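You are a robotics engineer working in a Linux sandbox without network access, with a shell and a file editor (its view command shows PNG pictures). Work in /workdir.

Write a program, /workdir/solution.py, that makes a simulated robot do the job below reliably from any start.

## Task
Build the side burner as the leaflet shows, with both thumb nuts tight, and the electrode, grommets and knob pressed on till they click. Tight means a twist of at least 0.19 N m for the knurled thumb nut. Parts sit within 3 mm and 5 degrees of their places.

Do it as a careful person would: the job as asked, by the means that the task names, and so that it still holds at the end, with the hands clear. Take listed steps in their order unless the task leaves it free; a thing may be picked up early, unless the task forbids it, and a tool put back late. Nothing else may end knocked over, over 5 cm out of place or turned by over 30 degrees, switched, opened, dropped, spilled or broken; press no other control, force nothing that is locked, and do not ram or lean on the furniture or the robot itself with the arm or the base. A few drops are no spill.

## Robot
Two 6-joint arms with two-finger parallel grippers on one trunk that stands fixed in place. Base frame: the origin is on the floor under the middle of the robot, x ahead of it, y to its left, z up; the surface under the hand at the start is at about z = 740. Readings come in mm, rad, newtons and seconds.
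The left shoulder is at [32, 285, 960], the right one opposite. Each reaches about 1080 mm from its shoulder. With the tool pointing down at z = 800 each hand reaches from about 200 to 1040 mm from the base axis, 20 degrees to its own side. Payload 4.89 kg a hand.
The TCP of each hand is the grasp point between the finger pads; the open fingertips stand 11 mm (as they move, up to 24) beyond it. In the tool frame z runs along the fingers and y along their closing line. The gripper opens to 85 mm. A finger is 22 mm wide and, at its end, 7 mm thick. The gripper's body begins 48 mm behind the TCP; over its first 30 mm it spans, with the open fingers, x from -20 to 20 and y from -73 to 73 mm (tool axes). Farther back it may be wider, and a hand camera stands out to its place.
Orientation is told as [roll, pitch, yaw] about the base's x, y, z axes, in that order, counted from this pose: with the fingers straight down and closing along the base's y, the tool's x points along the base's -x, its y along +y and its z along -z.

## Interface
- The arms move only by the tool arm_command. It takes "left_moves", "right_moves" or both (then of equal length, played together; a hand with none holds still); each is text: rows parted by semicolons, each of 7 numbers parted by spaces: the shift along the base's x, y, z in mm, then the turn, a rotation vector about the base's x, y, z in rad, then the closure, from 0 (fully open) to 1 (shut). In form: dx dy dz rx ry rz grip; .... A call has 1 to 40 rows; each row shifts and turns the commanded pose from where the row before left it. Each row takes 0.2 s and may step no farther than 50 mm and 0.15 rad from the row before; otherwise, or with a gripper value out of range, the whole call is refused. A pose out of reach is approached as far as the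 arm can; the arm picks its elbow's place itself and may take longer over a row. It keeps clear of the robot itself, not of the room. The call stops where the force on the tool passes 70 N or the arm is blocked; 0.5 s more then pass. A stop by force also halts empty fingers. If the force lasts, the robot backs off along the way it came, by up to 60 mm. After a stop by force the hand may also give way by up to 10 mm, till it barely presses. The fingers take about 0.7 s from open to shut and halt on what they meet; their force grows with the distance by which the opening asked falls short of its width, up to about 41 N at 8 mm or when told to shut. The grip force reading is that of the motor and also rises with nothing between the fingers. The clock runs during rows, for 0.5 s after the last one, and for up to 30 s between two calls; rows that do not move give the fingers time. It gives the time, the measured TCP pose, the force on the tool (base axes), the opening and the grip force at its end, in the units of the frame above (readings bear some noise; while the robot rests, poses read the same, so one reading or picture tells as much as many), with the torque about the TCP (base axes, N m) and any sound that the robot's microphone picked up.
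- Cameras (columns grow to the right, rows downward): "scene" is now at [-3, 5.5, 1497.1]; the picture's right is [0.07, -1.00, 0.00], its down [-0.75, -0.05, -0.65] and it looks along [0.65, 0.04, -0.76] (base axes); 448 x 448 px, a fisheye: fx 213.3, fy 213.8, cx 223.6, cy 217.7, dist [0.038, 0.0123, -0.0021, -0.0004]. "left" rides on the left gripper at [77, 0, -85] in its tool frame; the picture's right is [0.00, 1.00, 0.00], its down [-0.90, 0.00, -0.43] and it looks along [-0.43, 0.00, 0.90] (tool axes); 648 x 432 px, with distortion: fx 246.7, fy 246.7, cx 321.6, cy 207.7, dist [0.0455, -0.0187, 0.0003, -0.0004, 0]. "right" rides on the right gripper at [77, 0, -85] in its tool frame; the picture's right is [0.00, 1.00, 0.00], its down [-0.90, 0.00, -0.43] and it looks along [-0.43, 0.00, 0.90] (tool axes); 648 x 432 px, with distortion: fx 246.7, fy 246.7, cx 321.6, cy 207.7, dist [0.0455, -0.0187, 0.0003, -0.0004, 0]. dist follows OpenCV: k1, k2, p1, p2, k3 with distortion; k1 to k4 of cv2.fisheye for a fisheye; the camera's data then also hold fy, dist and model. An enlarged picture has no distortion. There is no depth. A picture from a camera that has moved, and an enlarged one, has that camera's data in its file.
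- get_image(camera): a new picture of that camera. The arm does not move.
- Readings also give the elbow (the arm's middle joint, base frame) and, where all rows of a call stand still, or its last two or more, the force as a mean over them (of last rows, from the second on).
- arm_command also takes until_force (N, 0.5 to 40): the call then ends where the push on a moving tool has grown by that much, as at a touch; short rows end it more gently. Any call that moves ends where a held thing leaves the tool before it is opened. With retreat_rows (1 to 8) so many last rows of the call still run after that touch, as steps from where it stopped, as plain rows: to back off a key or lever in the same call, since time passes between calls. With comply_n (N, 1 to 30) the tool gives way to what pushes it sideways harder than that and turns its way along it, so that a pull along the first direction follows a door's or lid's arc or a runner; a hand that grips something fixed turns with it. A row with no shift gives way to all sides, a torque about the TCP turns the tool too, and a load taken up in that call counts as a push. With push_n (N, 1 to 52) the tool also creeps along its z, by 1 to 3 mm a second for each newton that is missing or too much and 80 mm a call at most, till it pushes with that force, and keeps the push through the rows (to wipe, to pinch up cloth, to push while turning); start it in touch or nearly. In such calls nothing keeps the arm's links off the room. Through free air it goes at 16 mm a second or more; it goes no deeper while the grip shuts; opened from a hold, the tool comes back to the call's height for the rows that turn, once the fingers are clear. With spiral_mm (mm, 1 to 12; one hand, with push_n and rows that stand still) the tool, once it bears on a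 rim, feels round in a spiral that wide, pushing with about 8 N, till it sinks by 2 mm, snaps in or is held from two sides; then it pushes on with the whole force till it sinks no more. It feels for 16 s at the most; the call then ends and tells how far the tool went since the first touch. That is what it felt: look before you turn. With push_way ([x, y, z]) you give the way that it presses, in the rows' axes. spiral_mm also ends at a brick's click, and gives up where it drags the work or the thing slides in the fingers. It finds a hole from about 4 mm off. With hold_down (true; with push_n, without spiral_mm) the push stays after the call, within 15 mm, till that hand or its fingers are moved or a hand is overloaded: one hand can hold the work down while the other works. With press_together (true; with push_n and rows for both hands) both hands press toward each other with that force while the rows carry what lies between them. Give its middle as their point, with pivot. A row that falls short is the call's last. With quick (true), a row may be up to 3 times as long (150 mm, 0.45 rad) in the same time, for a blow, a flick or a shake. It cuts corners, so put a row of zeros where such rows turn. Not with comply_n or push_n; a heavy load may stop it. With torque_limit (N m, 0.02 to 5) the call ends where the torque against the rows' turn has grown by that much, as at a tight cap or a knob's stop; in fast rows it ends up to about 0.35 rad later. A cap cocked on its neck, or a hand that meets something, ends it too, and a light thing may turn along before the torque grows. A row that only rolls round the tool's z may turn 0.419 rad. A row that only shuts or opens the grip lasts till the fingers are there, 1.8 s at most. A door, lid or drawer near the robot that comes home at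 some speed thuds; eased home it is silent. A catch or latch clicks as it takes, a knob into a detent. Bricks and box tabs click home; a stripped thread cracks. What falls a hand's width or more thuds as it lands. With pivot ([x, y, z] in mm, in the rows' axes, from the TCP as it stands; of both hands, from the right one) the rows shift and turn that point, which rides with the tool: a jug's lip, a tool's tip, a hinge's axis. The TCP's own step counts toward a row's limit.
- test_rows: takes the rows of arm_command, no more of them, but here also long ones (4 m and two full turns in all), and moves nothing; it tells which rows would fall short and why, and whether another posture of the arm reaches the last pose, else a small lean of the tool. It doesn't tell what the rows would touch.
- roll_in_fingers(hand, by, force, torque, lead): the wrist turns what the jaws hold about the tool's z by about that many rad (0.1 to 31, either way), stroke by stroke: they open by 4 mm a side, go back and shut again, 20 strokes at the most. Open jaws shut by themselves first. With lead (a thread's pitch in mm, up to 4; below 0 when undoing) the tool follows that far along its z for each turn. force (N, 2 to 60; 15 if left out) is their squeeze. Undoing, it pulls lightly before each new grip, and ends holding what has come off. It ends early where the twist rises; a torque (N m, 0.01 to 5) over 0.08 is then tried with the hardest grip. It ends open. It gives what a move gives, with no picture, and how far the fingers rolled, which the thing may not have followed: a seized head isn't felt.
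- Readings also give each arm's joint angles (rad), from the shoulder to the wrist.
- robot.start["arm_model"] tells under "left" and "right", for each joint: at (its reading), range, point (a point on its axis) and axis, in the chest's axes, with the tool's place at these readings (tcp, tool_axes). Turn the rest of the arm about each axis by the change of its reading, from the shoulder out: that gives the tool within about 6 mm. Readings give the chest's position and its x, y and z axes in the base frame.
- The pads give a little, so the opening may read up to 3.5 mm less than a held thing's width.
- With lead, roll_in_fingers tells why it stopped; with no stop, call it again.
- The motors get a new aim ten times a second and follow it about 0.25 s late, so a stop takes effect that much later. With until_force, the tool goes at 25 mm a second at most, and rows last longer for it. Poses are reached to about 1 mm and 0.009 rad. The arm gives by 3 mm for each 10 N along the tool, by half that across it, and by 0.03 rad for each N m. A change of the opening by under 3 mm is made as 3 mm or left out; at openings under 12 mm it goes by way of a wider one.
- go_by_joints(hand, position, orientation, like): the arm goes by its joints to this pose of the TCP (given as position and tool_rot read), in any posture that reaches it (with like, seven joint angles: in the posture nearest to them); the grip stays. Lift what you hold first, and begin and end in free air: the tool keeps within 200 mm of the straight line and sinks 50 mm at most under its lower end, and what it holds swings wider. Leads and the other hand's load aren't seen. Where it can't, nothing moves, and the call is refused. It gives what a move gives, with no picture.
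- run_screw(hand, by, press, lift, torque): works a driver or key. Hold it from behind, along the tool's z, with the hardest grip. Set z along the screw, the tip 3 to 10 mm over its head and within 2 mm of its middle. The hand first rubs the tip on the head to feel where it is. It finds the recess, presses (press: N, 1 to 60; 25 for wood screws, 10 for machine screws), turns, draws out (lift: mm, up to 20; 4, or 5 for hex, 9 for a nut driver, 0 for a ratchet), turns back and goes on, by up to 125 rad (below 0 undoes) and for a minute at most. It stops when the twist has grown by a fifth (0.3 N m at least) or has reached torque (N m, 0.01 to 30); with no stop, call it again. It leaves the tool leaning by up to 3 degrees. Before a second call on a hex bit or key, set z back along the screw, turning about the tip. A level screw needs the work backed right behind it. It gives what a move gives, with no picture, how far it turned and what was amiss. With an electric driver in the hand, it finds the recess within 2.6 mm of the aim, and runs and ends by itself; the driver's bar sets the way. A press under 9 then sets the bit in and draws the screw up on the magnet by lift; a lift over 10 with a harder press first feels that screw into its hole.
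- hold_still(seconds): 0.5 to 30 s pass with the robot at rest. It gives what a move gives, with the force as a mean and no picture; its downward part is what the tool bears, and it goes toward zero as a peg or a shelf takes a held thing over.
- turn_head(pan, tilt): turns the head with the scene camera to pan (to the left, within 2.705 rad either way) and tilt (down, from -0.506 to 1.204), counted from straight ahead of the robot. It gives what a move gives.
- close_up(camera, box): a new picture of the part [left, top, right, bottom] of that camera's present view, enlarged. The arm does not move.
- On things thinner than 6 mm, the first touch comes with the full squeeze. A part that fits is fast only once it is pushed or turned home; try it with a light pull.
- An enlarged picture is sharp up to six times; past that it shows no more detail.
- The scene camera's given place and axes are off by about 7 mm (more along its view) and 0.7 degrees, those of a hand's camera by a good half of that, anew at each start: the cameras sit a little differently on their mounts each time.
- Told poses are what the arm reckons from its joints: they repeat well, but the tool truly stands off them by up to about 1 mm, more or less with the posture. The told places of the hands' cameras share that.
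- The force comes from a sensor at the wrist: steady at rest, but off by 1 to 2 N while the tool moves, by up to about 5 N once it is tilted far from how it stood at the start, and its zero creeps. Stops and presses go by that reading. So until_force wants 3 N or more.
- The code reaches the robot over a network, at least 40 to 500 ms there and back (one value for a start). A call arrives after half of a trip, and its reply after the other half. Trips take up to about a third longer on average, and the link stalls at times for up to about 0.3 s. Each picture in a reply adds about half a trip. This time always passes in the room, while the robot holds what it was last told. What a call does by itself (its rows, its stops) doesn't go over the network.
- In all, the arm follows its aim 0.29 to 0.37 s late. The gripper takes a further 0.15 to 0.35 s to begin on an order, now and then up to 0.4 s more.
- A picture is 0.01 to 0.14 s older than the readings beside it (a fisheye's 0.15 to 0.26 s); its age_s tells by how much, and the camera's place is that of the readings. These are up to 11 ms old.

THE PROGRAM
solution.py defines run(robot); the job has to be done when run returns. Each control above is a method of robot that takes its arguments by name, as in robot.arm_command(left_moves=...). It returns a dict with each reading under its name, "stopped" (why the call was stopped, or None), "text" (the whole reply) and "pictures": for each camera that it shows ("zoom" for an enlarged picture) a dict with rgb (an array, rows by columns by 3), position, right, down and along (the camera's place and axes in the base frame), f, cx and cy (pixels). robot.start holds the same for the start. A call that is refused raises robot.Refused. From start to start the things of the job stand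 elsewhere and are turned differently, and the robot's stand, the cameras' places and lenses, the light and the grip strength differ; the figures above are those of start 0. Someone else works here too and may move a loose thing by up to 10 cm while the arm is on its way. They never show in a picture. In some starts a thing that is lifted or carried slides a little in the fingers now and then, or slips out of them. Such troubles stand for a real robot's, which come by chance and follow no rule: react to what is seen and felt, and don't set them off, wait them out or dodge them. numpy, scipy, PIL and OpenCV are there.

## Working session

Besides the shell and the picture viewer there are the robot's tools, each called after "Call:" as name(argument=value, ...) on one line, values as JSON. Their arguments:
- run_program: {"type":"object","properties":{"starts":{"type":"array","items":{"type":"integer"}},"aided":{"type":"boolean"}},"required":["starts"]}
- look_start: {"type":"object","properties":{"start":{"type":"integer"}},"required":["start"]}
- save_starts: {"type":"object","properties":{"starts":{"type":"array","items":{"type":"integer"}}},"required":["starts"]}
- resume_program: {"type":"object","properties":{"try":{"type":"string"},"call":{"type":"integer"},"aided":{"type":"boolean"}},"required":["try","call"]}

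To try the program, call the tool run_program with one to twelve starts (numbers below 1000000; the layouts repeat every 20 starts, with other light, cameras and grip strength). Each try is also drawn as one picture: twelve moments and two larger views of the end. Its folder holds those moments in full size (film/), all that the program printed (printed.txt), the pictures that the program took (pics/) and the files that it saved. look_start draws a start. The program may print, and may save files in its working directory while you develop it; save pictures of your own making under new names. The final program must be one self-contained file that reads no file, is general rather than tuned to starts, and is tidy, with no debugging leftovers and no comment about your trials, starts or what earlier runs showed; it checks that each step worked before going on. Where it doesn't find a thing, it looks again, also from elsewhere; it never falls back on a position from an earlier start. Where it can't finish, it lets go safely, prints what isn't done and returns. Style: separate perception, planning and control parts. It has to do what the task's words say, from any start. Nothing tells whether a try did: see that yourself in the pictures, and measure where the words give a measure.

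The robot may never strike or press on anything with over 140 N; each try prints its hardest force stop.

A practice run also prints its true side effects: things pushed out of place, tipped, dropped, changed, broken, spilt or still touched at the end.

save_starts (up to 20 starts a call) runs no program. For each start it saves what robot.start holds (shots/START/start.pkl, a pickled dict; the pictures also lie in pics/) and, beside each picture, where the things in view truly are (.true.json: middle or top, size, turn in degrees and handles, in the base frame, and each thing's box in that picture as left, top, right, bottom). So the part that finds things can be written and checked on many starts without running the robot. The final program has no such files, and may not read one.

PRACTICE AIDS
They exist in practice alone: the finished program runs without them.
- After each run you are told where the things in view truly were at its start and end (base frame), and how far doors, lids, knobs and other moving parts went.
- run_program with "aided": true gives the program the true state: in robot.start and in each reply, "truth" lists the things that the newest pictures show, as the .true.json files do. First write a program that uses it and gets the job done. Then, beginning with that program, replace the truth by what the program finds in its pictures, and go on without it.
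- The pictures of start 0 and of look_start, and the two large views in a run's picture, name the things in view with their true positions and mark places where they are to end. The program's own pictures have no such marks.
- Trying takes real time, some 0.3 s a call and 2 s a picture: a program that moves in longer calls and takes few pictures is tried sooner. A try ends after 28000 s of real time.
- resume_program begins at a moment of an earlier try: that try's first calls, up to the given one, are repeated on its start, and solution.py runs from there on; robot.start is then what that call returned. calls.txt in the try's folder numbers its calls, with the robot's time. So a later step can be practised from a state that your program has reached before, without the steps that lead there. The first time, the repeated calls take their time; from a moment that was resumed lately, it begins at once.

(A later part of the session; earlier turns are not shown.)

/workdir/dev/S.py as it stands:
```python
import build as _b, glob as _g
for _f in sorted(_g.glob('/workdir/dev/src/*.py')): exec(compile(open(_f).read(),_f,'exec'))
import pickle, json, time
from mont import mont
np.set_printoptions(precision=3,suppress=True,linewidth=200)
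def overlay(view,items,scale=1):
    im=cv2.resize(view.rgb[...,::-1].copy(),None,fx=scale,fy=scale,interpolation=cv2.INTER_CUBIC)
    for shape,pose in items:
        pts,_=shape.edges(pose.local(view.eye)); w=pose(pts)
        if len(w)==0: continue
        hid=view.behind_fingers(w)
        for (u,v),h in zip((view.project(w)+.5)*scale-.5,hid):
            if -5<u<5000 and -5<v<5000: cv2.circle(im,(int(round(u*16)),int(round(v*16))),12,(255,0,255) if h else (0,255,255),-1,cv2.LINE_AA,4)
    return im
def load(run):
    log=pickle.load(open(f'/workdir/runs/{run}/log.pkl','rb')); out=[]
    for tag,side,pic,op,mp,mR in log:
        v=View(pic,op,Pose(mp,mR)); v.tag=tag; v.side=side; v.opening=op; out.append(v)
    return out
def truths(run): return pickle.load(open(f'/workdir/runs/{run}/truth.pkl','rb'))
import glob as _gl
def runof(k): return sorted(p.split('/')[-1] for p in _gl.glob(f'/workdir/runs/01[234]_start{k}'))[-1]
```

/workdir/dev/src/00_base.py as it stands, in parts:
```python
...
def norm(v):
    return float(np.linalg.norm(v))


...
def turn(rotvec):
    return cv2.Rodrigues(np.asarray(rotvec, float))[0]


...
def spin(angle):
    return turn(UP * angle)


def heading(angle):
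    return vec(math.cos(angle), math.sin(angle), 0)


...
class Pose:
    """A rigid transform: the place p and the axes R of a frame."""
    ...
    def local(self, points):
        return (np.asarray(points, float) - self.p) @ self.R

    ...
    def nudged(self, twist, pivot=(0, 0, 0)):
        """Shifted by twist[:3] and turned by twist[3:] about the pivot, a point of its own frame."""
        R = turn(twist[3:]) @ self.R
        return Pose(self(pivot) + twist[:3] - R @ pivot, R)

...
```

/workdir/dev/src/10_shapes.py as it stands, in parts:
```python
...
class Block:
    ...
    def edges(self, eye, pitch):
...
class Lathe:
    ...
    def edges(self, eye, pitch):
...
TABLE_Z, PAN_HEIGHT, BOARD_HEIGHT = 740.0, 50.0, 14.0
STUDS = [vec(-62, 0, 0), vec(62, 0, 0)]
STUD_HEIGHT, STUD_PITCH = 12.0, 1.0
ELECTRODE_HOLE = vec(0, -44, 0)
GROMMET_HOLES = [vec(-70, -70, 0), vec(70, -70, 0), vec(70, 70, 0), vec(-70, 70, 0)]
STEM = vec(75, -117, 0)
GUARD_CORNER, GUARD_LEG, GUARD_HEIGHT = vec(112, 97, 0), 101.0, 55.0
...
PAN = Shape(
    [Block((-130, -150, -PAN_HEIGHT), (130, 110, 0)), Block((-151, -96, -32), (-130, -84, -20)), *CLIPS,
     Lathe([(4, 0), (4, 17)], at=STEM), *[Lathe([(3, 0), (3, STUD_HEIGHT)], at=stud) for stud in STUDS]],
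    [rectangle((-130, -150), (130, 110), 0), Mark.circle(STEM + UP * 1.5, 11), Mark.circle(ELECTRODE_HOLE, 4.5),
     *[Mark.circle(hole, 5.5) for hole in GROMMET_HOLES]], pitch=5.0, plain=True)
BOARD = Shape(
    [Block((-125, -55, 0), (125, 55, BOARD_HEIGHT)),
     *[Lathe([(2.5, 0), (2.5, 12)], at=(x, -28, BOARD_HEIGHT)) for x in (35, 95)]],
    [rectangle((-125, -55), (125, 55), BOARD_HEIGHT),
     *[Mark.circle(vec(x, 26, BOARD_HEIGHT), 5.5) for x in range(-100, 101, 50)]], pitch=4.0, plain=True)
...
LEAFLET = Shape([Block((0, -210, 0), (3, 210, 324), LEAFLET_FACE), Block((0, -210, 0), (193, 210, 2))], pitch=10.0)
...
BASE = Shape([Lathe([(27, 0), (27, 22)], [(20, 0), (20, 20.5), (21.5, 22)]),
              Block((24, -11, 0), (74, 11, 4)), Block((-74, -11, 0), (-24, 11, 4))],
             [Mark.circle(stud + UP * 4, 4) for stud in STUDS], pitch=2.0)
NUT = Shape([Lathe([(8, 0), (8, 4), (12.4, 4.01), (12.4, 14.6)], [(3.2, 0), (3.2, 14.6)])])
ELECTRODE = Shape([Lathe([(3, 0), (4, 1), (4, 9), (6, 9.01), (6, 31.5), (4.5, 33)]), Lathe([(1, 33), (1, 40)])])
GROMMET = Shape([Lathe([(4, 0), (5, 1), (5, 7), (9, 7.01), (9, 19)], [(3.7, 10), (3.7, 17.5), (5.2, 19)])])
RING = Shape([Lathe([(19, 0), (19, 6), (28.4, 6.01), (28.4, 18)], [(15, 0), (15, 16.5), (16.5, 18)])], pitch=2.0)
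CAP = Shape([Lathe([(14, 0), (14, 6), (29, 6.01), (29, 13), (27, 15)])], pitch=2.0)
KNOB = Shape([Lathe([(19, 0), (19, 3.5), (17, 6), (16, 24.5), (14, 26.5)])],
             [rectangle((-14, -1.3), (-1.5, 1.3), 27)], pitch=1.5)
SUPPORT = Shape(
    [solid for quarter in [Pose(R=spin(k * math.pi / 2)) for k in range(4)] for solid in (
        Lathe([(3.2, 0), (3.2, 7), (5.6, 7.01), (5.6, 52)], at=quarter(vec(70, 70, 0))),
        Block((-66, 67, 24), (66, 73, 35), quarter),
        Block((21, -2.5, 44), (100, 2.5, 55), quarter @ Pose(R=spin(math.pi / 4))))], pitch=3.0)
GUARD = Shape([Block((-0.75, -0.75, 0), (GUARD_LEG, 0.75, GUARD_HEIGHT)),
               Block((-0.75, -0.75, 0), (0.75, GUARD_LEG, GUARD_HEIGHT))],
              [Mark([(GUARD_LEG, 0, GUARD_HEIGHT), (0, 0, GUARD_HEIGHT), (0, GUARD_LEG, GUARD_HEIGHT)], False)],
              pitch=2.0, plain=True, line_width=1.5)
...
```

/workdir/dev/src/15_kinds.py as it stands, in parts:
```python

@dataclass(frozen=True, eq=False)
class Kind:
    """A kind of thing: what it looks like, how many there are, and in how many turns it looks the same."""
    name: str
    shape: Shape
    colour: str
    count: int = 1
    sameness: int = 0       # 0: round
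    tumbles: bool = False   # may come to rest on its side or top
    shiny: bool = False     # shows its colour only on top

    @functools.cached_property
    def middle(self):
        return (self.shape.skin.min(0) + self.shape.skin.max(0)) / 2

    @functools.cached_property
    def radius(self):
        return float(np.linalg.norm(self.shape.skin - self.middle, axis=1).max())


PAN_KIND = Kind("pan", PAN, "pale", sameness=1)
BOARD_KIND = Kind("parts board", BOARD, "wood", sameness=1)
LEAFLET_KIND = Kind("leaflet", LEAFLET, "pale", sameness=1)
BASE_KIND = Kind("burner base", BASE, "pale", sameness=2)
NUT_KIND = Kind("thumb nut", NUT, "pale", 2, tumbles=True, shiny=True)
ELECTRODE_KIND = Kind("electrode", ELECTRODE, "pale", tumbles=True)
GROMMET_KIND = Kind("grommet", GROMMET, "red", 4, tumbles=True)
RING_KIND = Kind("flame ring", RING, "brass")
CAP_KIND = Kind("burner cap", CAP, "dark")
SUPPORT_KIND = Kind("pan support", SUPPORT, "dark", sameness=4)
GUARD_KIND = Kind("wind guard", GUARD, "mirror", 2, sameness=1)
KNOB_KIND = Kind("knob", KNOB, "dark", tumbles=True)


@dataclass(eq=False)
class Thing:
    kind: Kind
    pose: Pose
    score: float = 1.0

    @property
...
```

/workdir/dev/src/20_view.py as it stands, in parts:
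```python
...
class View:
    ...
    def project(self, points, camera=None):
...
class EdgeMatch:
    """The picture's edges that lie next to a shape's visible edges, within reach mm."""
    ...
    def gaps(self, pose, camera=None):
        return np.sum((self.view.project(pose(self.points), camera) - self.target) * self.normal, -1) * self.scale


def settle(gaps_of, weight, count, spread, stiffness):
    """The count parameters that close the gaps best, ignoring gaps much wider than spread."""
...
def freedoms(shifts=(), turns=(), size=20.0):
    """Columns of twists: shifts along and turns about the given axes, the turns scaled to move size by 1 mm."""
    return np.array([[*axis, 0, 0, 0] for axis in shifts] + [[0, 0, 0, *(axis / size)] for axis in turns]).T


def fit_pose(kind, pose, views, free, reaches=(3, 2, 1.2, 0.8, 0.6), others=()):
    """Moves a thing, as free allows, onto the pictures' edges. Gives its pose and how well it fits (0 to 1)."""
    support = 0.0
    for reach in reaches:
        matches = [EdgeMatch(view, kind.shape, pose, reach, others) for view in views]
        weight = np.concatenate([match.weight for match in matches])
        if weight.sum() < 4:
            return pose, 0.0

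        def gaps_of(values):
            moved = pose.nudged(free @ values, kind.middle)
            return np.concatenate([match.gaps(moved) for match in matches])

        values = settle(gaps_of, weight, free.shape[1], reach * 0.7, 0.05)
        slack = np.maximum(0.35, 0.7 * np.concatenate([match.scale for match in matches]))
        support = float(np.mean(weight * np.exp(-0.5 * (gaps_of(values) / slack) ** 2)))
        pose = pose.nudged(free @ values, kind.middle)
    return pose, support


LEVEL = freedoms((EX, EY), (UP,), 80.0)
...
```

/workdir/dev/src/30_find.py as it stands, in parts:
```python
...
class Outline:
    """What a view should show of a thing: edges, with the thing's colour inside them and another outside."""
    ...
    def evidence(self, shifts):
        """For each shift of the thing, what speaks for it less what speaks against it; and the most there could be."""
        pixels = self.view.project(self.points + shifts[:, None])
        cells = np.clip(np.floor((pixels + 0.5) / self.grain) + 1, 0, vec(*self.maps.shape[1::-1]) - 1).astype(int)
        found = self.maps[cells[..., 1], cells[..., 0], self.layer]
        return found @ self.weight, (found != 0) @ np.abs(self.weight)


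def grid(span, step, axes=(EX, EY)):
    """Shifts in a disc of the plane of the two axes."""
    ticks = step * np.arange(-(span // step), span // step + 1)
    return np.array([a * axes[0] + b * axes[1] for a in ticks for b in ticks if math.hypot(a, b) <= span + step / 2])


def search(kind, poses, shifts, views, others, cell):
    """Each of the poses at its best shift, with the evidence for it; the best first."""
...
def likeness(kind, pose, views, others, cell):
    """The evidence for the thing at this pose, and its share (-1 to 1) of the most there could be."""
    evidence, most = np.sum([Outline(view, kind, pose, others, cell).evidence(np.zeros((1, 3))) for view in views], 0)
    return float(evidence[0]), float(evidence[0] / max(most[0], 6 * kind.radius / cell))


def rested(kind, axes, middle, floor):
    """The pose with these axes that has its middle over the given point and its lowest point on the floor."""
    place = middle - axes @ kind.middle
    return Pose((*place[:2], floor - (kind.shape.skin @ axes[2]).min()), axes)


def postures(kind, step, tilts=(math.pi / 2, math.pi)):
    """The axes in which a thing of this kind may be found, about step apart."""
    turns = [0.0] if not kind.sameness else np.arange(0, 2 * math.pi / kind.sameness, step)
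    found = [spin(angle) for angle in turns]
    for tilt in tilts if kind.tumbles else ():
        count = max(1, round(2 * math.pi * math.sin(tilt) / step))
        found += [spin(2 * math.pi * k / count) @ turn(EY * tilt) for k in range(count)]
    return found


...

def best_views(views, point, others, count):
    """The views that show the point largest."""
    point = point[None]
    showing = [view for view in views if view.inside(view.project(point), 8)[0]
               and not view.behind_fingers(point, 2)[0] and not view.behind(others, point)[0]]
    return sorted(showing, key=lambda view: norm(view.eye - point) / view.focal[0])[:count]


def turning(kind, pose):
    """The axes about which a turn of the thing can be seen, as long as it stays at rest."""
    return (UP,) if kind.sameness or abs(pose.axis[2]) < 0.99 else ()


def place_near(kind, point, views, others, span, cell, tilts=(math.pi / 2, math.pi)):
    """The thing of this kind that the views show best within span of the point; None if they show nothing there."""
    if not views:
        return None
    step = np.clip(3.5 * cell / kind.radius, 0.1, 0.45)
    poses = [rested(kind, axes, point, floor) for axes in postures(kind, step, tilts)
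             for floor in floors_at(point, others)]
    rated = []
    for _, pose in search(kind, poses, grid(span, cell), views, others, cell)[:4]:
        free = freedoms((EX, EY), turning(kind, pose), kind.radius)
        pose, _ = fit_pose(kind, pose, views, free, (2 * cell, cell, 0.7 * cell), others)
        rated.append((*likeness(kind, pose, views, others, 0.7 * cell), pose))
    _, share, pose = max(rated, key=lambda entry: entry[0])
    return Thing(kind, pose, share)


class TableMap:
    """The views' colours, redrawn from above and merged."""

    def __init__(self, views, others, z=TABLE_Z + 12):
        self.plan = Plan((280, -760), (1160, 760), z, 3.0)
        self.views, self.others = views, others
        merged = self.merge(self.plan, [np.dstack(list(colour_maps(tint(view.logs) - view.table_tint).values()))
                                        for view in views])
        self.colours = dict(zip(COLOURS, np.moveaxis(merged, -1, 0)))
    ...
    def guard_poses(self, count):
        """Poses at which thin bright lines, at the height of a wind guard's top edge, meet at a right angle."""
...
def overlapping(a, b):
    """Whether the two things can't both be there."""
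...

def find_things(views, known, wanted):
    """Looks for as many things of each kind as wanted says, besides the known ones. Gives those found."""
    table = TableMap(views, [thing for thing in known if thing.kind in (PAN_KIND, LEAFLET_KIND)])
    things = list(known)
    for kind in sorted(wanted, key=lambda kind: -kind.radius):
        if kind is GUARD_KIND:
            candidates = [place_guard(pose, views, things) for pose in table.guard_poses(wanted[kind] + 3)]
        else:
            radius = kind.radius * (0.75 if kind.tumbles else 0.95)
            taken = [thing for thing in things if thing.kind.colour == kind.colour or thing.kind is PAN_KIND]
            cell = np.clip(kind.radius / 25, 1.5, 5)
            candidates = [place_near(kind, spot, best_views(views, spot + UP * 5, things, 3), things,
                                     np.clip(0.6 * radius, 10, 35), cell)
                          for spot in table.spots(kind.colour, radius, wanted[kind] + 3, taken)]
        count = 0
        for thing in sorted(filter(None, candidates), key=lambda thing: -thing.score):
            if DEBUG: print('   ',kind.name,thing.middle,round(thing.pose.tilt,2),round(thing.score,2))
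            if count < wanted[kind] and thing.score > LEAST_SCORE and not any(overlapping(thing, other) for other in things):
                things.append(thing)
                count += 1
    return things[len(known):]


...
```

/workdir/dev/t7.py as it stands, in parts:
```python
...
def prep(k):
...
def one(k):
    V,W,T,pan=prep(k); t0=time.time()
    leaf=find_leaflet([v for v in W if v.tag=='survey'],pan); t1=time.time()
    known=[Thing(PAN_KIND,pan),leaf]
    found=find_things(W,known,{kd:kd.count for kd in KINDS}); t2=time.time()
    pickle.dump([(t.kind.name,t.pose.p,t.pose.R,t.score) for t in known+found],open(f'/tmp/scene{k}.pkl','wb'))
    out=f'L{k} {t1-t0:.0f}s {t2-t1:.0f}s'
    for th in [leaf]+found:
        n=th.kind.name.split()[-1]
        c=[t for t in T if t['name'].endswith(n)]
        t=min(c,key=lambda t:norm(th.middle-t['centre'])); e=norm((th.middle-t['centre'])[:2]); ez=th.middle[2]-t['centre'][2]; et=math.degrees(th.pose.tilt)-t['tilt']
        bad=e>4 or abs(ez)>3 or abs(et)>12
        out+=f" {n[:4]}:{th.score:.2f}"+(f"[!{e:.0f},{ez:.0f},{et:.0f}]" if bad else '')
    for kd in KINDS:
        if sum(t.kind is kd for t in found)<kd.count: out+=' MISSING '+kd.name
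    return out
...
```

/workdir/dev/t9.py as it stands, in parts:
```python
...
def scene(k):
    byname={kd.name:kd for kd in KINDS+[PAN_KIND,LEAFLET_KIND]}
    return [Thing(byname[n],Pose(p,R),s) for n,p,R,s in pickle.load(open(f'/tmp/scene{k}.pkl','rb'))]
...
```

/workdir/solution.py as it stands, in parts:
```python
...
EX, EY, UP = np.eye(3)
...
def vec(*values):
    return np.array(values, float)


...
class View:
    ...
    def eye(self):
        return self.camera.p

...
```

```bash
cd /workdir/dev; cat > t10.py <<'EOF'
from t9 import *
ims=[]
for k,kind in ((4,NUT_KIND),(4,ELECTRODE_KIND),(0,NUT_KIND),(19,NUT_KIND)):
    V,W,T,pan=prep(k); sc=scene(k)
    c=[t for t in T if t['name'].endswith(kind.name.split()[-1])]
    for th in sc:
        if th.kind is kind and min(norm(th.middle-t['centre']) for t in c)>20:
            others=[t for t in sc if t is not th]
            vs=best_views(W,th.middle+UP*5,others,3)
            print(k,kind.name,th.middle,th.score,pan.local(th.middle),[(v.eye.round(),likeness(kind,th.pose,[v],others,1.05),Outline(v,kind,th.pose,others,1.05).evidence(np.zeros((1,3)))) for v in vs])
            for v in vs[:2]:
                u,w=v.project(th.middle).astype(int)*4; im=np.pad(overlay(v,[(kind.shape,th.pose)],4),((150,150),(150,150),(0,0))); ims.append(im[w:w+300,u:u+300])
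while len(ims)%4: ims.append(0*ims[0])
cv2.imwrite('/workdir/pics/m.png',np.vstack([np.hstack(ims[i:i+4]) for i in range(0,len(ims),4)]))
EOF
python t10.py
```

```text
4 thumb nut [881.598 -22.742 747.3  ] 0.62397778962909 [ 35.697 133.84  -42.7  ] [(array([ 764.,   61., 1050.]), (-190.88857269429906, -0.6983149719762279), (array([-190.889]), array([273.356]))), (array([ 734.,  -20., 1050.]), (-142.21405741809042, -0.6485936065350683), (array([-142.214]), array([219.265]))), (array([ 719.,   80., 1041.]), (-69.98203570531649, -0.45238202023627194), (array([-69.982]), array([154.697])))]
4 electrode [888.791 -92.721 746.   ] 0.463894902537969 [105.473 142.788 -44.   ] [(array([ 682., -192., 1003.]), (-86.01697383043793, -0.4452568396689394), (array([-86.017]), array([193.185]))), (array([ 764.,   61., 1050.]), (-184.0665217937667, -0.5139583856501481), (array([-184.067]), array([358.135]))), (array([ 685.,   -3., 1042.]), (-60.57099234048807, -0.30971345754842927), (array([-60.571]), array([195.571])))]
0 thumb nut [879.95   76.138 747.3  ] 0.7424756142438577 [ -34.638 -171.1    -42.7  ] [(array([ 766.,  140., 1050.]), (-172.21584691694238, -0.6530991962339995), (array([-172.216]), array([263.69]))), (array([ 761.,  -36., 1036.]), (-96.53265346338257, -0.5410769699008894), (array([-96.533]), array([178.408]))), (array([ 735.,   59., 1052.]), (-101.27493523683228, -0.6043293656820949), (array([-101.275]), array([167.582])))]
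19 thumb nut [928.426   5.202 752.4  ] 0.6497148209865647 [ 42.321 121.94  -37.6  ] []
```

View /workdir/pics/m.png

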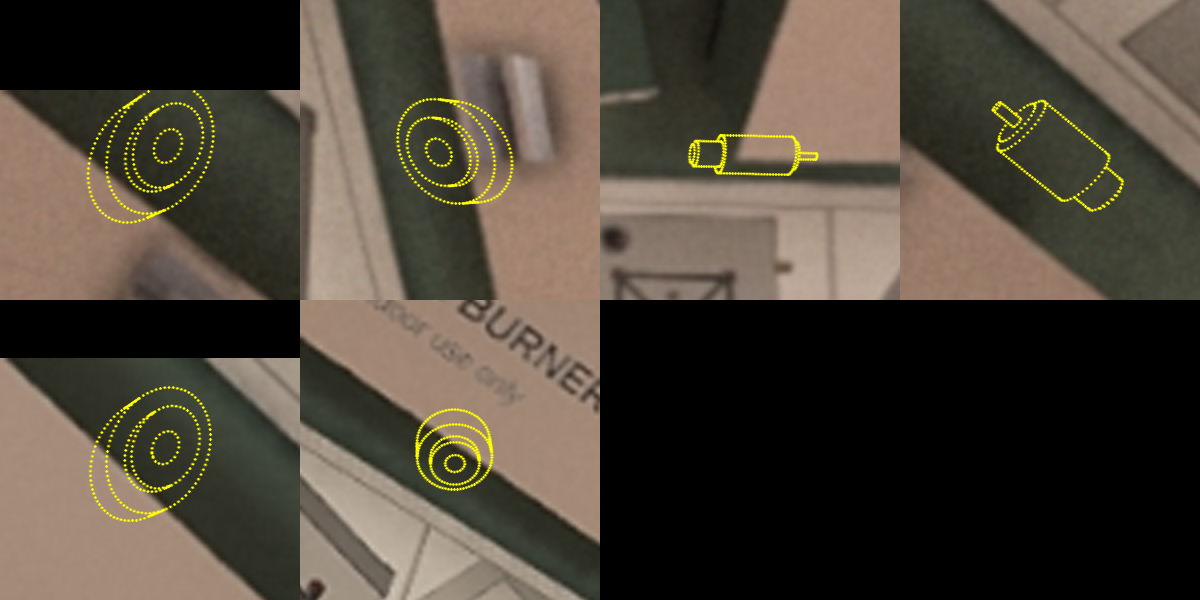

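```bash
cd /workdir/dev; python - <<'EOF'
s=open('src/15_kinds.py').read()
new='''

@dataclass(frozen=True, eq=False)
class Handle:
    """Where a thing can be gripped: across the y of frame, between two heights of that frame."""
    frame: Pose
    width: float
    low: float
    high: float
    length: float = 3.0   # of the patch that a pad can touch, along the frame's x
    cost: float = 0.0


def round_handles(width, low, high):
    return tuple(Handle(Pose(R=spin(k * math.pi / 12)), width, low, high) for k in range(24))


def flat_handles(places, width, low, high):
    """Handles on straight walls; places holds each one's direction, distance from the origin and cost."""
    return tuple(Handle(Pose(distance * heading(angle), spin(angle + flip)), width, low, high, 16.0, cost)
                 for angle, distance, cost in places for flip in (0, math.pi))


@dataclass(frozen=True, eq=False)
class Kind:
    """A kind of thing: what it looks like, how many there are and where it can be gripped."""
    name: str
    shape: Shape
    colour: str
    count: int = 1
    sameness: int = 0       # in how many turns about its axis it looks the same; 0: round
    tumbles: bool = False   # may come to rest on its side or top
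    shiny: bool = False     # shows its colour only on top
    handles: tuple = ()
    squeeze: float = 12.0   # by how much the opening asked falls short of its width

    @functools.cached_property
    def middle(self):
        return (self.shape.skin.min(0) + self.shape.skin.max(0)) / 2

    @functools.cached_property
    def radius(self):
        return float(np.linalg.norm(self.shape.skin - self.middle, axis=1).max())


PAN_KIND = Kind("pan", PAN, "pale", sameness=1)
BOARD_KIND = Kind("parts board", BOARD, "wood", sameness=1)
LEAFLET_KIND = Kind("leaflet", LEAFLET, "pale", sameness=1)
BASE_KIND = Kind("burner base", BASE, "pale", sameness=2, handles=round_handles(54, 6, 22))
NUT_KIND = Kind("thumb nut", NUT, "pale", 2, tumbles=True, shiny=True, handles=round_handles(25, 4, 14.6))
ELECTRODE_KIND = Kind("electrode", ELECTRODE, "pale", tumbles=True, handles=round_handles(12, 9, 31.5))
GROMMET_KIND = Kind("grommet", GROMMET, "red", 4, tumbles=True, handles=round_handles(18, 7, 19), squeeze=7.0)
RING_KIND = Kind("flame ring", RING, "brass", handles=round_handles(57, 6, 18))
CAP_KIND = Kind("burner cap", CAP, "dark", handles=round_handles(58, 6, 13))
SUPPORT_KIND = Kind("pan support", SUPPORT, "dark", sameness=4,
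                    handles=flat_handles([(math.pi / 4 + k * math.pi / 2, 32, 0) for k in range(4)], 5, 44, 55))
GUARD_KIND = Kind("wind guard", GUARD, "mirror", 2, sameness=1,
                  handles=flat_handles([(angle, distance, cost) for angle in (0, math.pi / 2)
                                        for distance, cost in ((28, 0), (45, 1), (65, 3))], 1.5, 33, 55))
KNOB_KIND = Kind("knob", KNOB, "dark", tumbles=True, handles=round_handles(33.5, 7, 24.5))
PART_KINDS = (BASE_KIND, NUT_KIND, ELECTRODE_KIND, GROMMET_KIND, RING_KIND, CAP_KIND, SUPPORT_KIND, GUARD_KIND,
              KNOB_KIND)


@dataclass(eq=False)
class Thing:
    kind: Kind
    pose: Pose
    score: float = 1.0

    @property
    def middle(self):
        return self.pose(self.kind.middle)

    @property
    def skin(self):
        return self.pose(self.kind.shape.skin)


@dataclass(frozen=True, eq=False)
class Seat:
    """A part's place in the pan's frame."""
    kind: Kind
    pose: Pose
    depth: float        # how far above that place the part first meets what it goes on
    floor: float        # the height, in the part's frame, that the fingers have to keep above
    fixing: str = "rest"
    turns: int = 24     # in how many turns about its axis it may go in


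STEPS = [
    [Seat(BASE_KIND, Pose(), STUD_HEIGHT, 6.0, turns=2)],
    [Seat(NUT_KIND, Pose(stud + UP * 4), STUD_HEIGHT - 4, 3.0, "screw") for stud in STUDS],
    [Seat(ELECTRODE_KIND, Pose(ELECTRODE_HOLE - UP * 9), 9.0, 11.0, "press")],
    [Seat(GROMMET_KIND, Pose(hole - UP * 7), 7.0, 9.0, "press") for hole in GROMMET_HOLES],
    [Seat(RING_KIND, Pose(UP * 16), 6.0, 6.5)],
    [Seat(CAP_KIND, Pose(UP * 28), 6.0, 6.5)],
    [Seat(SUPPORT_KIND, Pose(UP * 5), 7.0, 40.0, turns=4)],
    [Seat(GUARD_KIND, Pose(GUARD_CORNER * (side, 1, 1), spin(angle)), 12.0, 30.0, turns=1)
     for side, angle in ((1, math.pi), (-1, -math.pi / 2))],
    [Seat(KNOB_KIND, Pose(STEM + UP * 3), 14.0, 6.0, "press", turns=1)],
]


class Scene:
    """What is known of the things on the table."""

    def __init__(self, pan):
        self.pan = Thing(PAN_KIND, pan)
        self.others = []    # the leaflet, the board and the loose parts
        self.filled = []    # the seats that have their part
        self.table = None

    @property
    def built(self):
        return [Thing(seat.kind, self.pan.pose @ seat.pose) for seat in self.filled]

    def around(self, thing=None):
        """All things but this one."""
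        return [other for other in (self.pan, *self.built, *self.others) if other is not thing]

    def loose(self, kind):
        return [thing for thing in self.others if thing.kind is kind]

    def missing(self, kind):
        return kind.count - len(self.loose(kind)) - sum(seat.kind is kind for seat in self.filled)
'''
open('src/15_kinds.py','w').write(new)

s=open('src/20_view.py').read()
old=s[s.index("def fit_pose("):s.index("LEVEL = ")]
new='''def fit_pose(kind, pose, views, free, reaches=(3, 2, 1.2, 0.8, 0.6), others=(), riders=(), stiffness=0.05):
    """Moves a thing, as free allows, onto the pictures' edges. Gives its pose and how well it fits (0 to 1).

    others may hide it; riders have a kind and a pose in its frame, and move with it.
    """
    support = 0.0
    places = [Pose()] + [rider.pose for rider in riders]
    for reach in reaches:
        members = [Thing(kind, pose)] + [Thing(rider.kind, pose @ rider.pose) for rider in riders]
        matches = [(place, EdgeMatch(view, member.kind.shape, member.pose, reach,
                                     [*others, *(other for other in members if other is not member)]))
                   for view in views for place, member in zip(places, members)]
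        weight = np.concatenate([match.weight for _, match in matches])
        if weight.sum() < 4:
            return pose, 0.0

        def gaps_of(values):
            moved = pose.nudged(free @ values, kind.middle)
            return np.concatenate([match.gaps(moved @ place) for place, match in matches])

        values = settle(gaps_of, weight, free.shape[1], reach * 0.7, stiffness)
        slack = np.maximum(0.35, 0.7 * np.concatenate([match.scale for _, match in matches]))
        support = float(np.mean(weight * np.exp(-0.5 * (gaps_of(values) / slack) ** 2)))
        pose = pose.nudged(free @ values, kind.middle)
    return pose, support


'''
s=s.replace(old,new)
open('src/20_view.py','w').write(s)

s=open('src/30_find.py').read()
old=s[s.index("def place_near("):s.index("class TableMap")]
new='''def best_of(kind, poses, shifts, views, others, cell, freedoms_of):
    """The best of the poses, shifted and fitted to the views, as a thing; and the evidence for it."""
    rated = []
    for _, pose in search(kind, poses, shifts, views, others, cell)[:4]:
        pose, _ = fit_pose(kind, pose, views, freedoms_of(pose), (2 * cell, cell, 0.7 * cell, 0.7 * cell), others)
        rated.append((*likeness(kind, pose, views, others, 0.7 * cell), pose))
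    evidence, share, pose = max(rated, key=lambda entry: entry[0])
    return Thing(kind, pose, share), evidence


def place_near(kind, point, views, others, span, cell):
    """The thing of this kind that the views show best within span of the point."""
    step, shifts = np.clip(3.5 * cell / kind.radius, 0.1, 0.45), grid(span, cell)
    floors = floors_at(point, others)
    poses = [rested(kind, axes, point, floor) for axes in postures(kind, step, (0, math.pi / 2, math.pi))
             for floor in floors]
    thing, evidence = best_of(kind, poses, shifts, views, others, cell,
                              lambda pose: freedoms((EX, EY), turning(kind, pose), kind.radius))
    may_lean = kind.tumbles and len(views) > 1 and len(floors_at(point, others, kind.radius + 5)) > 1
    if may_lean and thing.score > -0.15:
        poses = [rested(kind, axes, point, TABLE_Z + 1) for axes in postures(kind, 0.45, (0.5, 1.0, 2.1, 2.6))]
        leaning, more = best_of(kind, poses, shifts, views, others, cell,
                                lambda pose: freedoms(np.eye(3), pose.R.T[:2], kind.radius))
        if more > max(evidence, 0) * 1.15 + 10:
            return leaning
    return thing


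'''
s=s.replace(old,new)
old=s[s.index("def postures("):s.index("def best_views")]
new='''def postures(kind, step, tilts):
    """The axes, about step apart, in which a thing of this kind may be found at these tilts."""
    if not kind.tumbles:
        return [spin(angle) for angle in (np.arange(0, 2 * math.pi / kind.sameness, step) if kind.sameness else [0])]
    counts = [max(1, round(2 * math.pi * math.sin(tilt) / step)) for tilt in tilts]
    return [spin(2 * math.pi * k / count) @ turn(EY * tilt) for tilt, count in zip(tilts, counts) for k in range(count)]


def floors_at(point, things, margin=12.0):
    """The heights on which a thing within margin of this point may rest."""
    floors = [TABLE_Z]
    for thing in things:
        if thing.kind in (PAN_KIND, BOARD_KIND):
            slab = thing.kind.shape.solids[0]
            top = thing.pose.p[2] + slab.high[2]
            local = thing.pose.local(point)[:2]
            outside = np.maximum(slab.low[:2] - local, local - slab.high[:2]).max()
            floors = [top] if outside < -margin else floors + [top] if outside < margin else floors
    return floors


'''
s=s.replace(old,new)
old=s[s.index("def find_things("):]
new='''def place_at_spot(kind, spot, views, others):
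    """The thing of this kind that the views show best near a spot of its colour; None if none shows that place."""
    cell = np.clip(kind.radius / 25, 1.5, 5)
    showing = best_views(views, spot + UP * 5, others, 3)
    if not showing:
        return None
    thing = place_near(kind, spot, showing, others, np.clip(0.5 * kind.radius, 10, 35), cell)
    showing = best_views(views, thing.middle + UP * 5, others, 3)
    return Thing(kind, thing.pose, likeness(kind, thing.pose, showing, others, 0.7 * cell)[1]) if showing else None


def place_guard(pose, views, others):
    """A wind guard fitted to the views near this pose; None if none shows that place."""
    showing = best_views(views, pose(vec(20, 20, GUARD_HEIGHT)), others, 4)
    if not showing:
        return None
    pose, support = fit_pose(GUARD_KIND, pose, showing, LEVEL, (5, 2.5, 1.5), others)
    return Thing(GUARD_KIND, pose, support - 0.2)


def find_things(views, table, known, wanted):
    """Looks for as many things of each kind as wanted says, besides the known ones. Gives those found."""
    things = list(known)
    for kind in sorted(wanted, key=lambda kind: -kind.radius):
        if kind is GUARD_KIND:
            candidates = [place_guard(pose, views, things) for pose in table.guard_poses(wanted[kind] + 3)]
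        else:
            taken = [thing for thing in things if thing.kind.colour == kind.colour]
            spots = table.spots(kind.colour, kind.radius * (0.75 if kind.tumbles else 0.95), wanted[kind] + 3, taken)
            candidates = [place_at_spot(kind, spot, views, things) for spot in spots]
        count = 0
        for thing in sorted(filter(None, candidates), key=lambda thing: -thing.score):
            if DEBUG: print('   ',kind.name,thing.middle,round(thing.pose.tilt,2),round(thing.score,2))
            if count < wanted[kind] and thing.score > 0.05 and not any(overlapping(thing, other) for other in things):
                things.append(thing)
                count += 1
    return things[len(known):]


DEBUG = False
'''
s=s.replace(old,new)
open('src/30_find.py','w').write(s)
s=open('t7.py').read()
s=s.replace("find_things(W,known,","find_things(W,TableMap(W,known),known,")
s=s.replace("out+=f\" {n[:4]}:{th.score:.2f}\"+(f\"[!{e:.0f},{ez:.0f},{et:.0f}]\" if bad else '')","out+=(f\" {n[:4]}:{th.score:.2f}\"+(f\"[!{e:.0f},{ez:.0f},{et:.0f}]\" if bad else '')) if bad or th.score<0.36 else ''")
open('t7.py','w').write(s)
EOF
time python t7.py
```

```text
L0 2s 28s
L1 2s 27s
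L2 2s 26s
L3 2s 26s
L4 2s 31s guar:0.30 guar:0.16
L5 1s 32s elec:0.35
L6 2s 30s
L7 2s 30s
L8 2s 28s
L9 2s 27s knob:0.27 nut:0.16
L10 2s 30s
L11 2s 29s guar:0.23 knob:0.30 elec:0.32 nut:0.18
L12 2s 30s
L13 2s 35s knob:0.21 nut:0.31 grom:0.27
L14 2s 29s guar:0.36
L15 2s 31s guar:0.34 guar:0.28
L16 2s 28s
L17 2s 30s
L18 2s 29s
L19 1s 29s guar:0.36 knob:0.39[!595,0,180]
real	5m19.717s
user	10m5.192s
sys	0m16.695s
```

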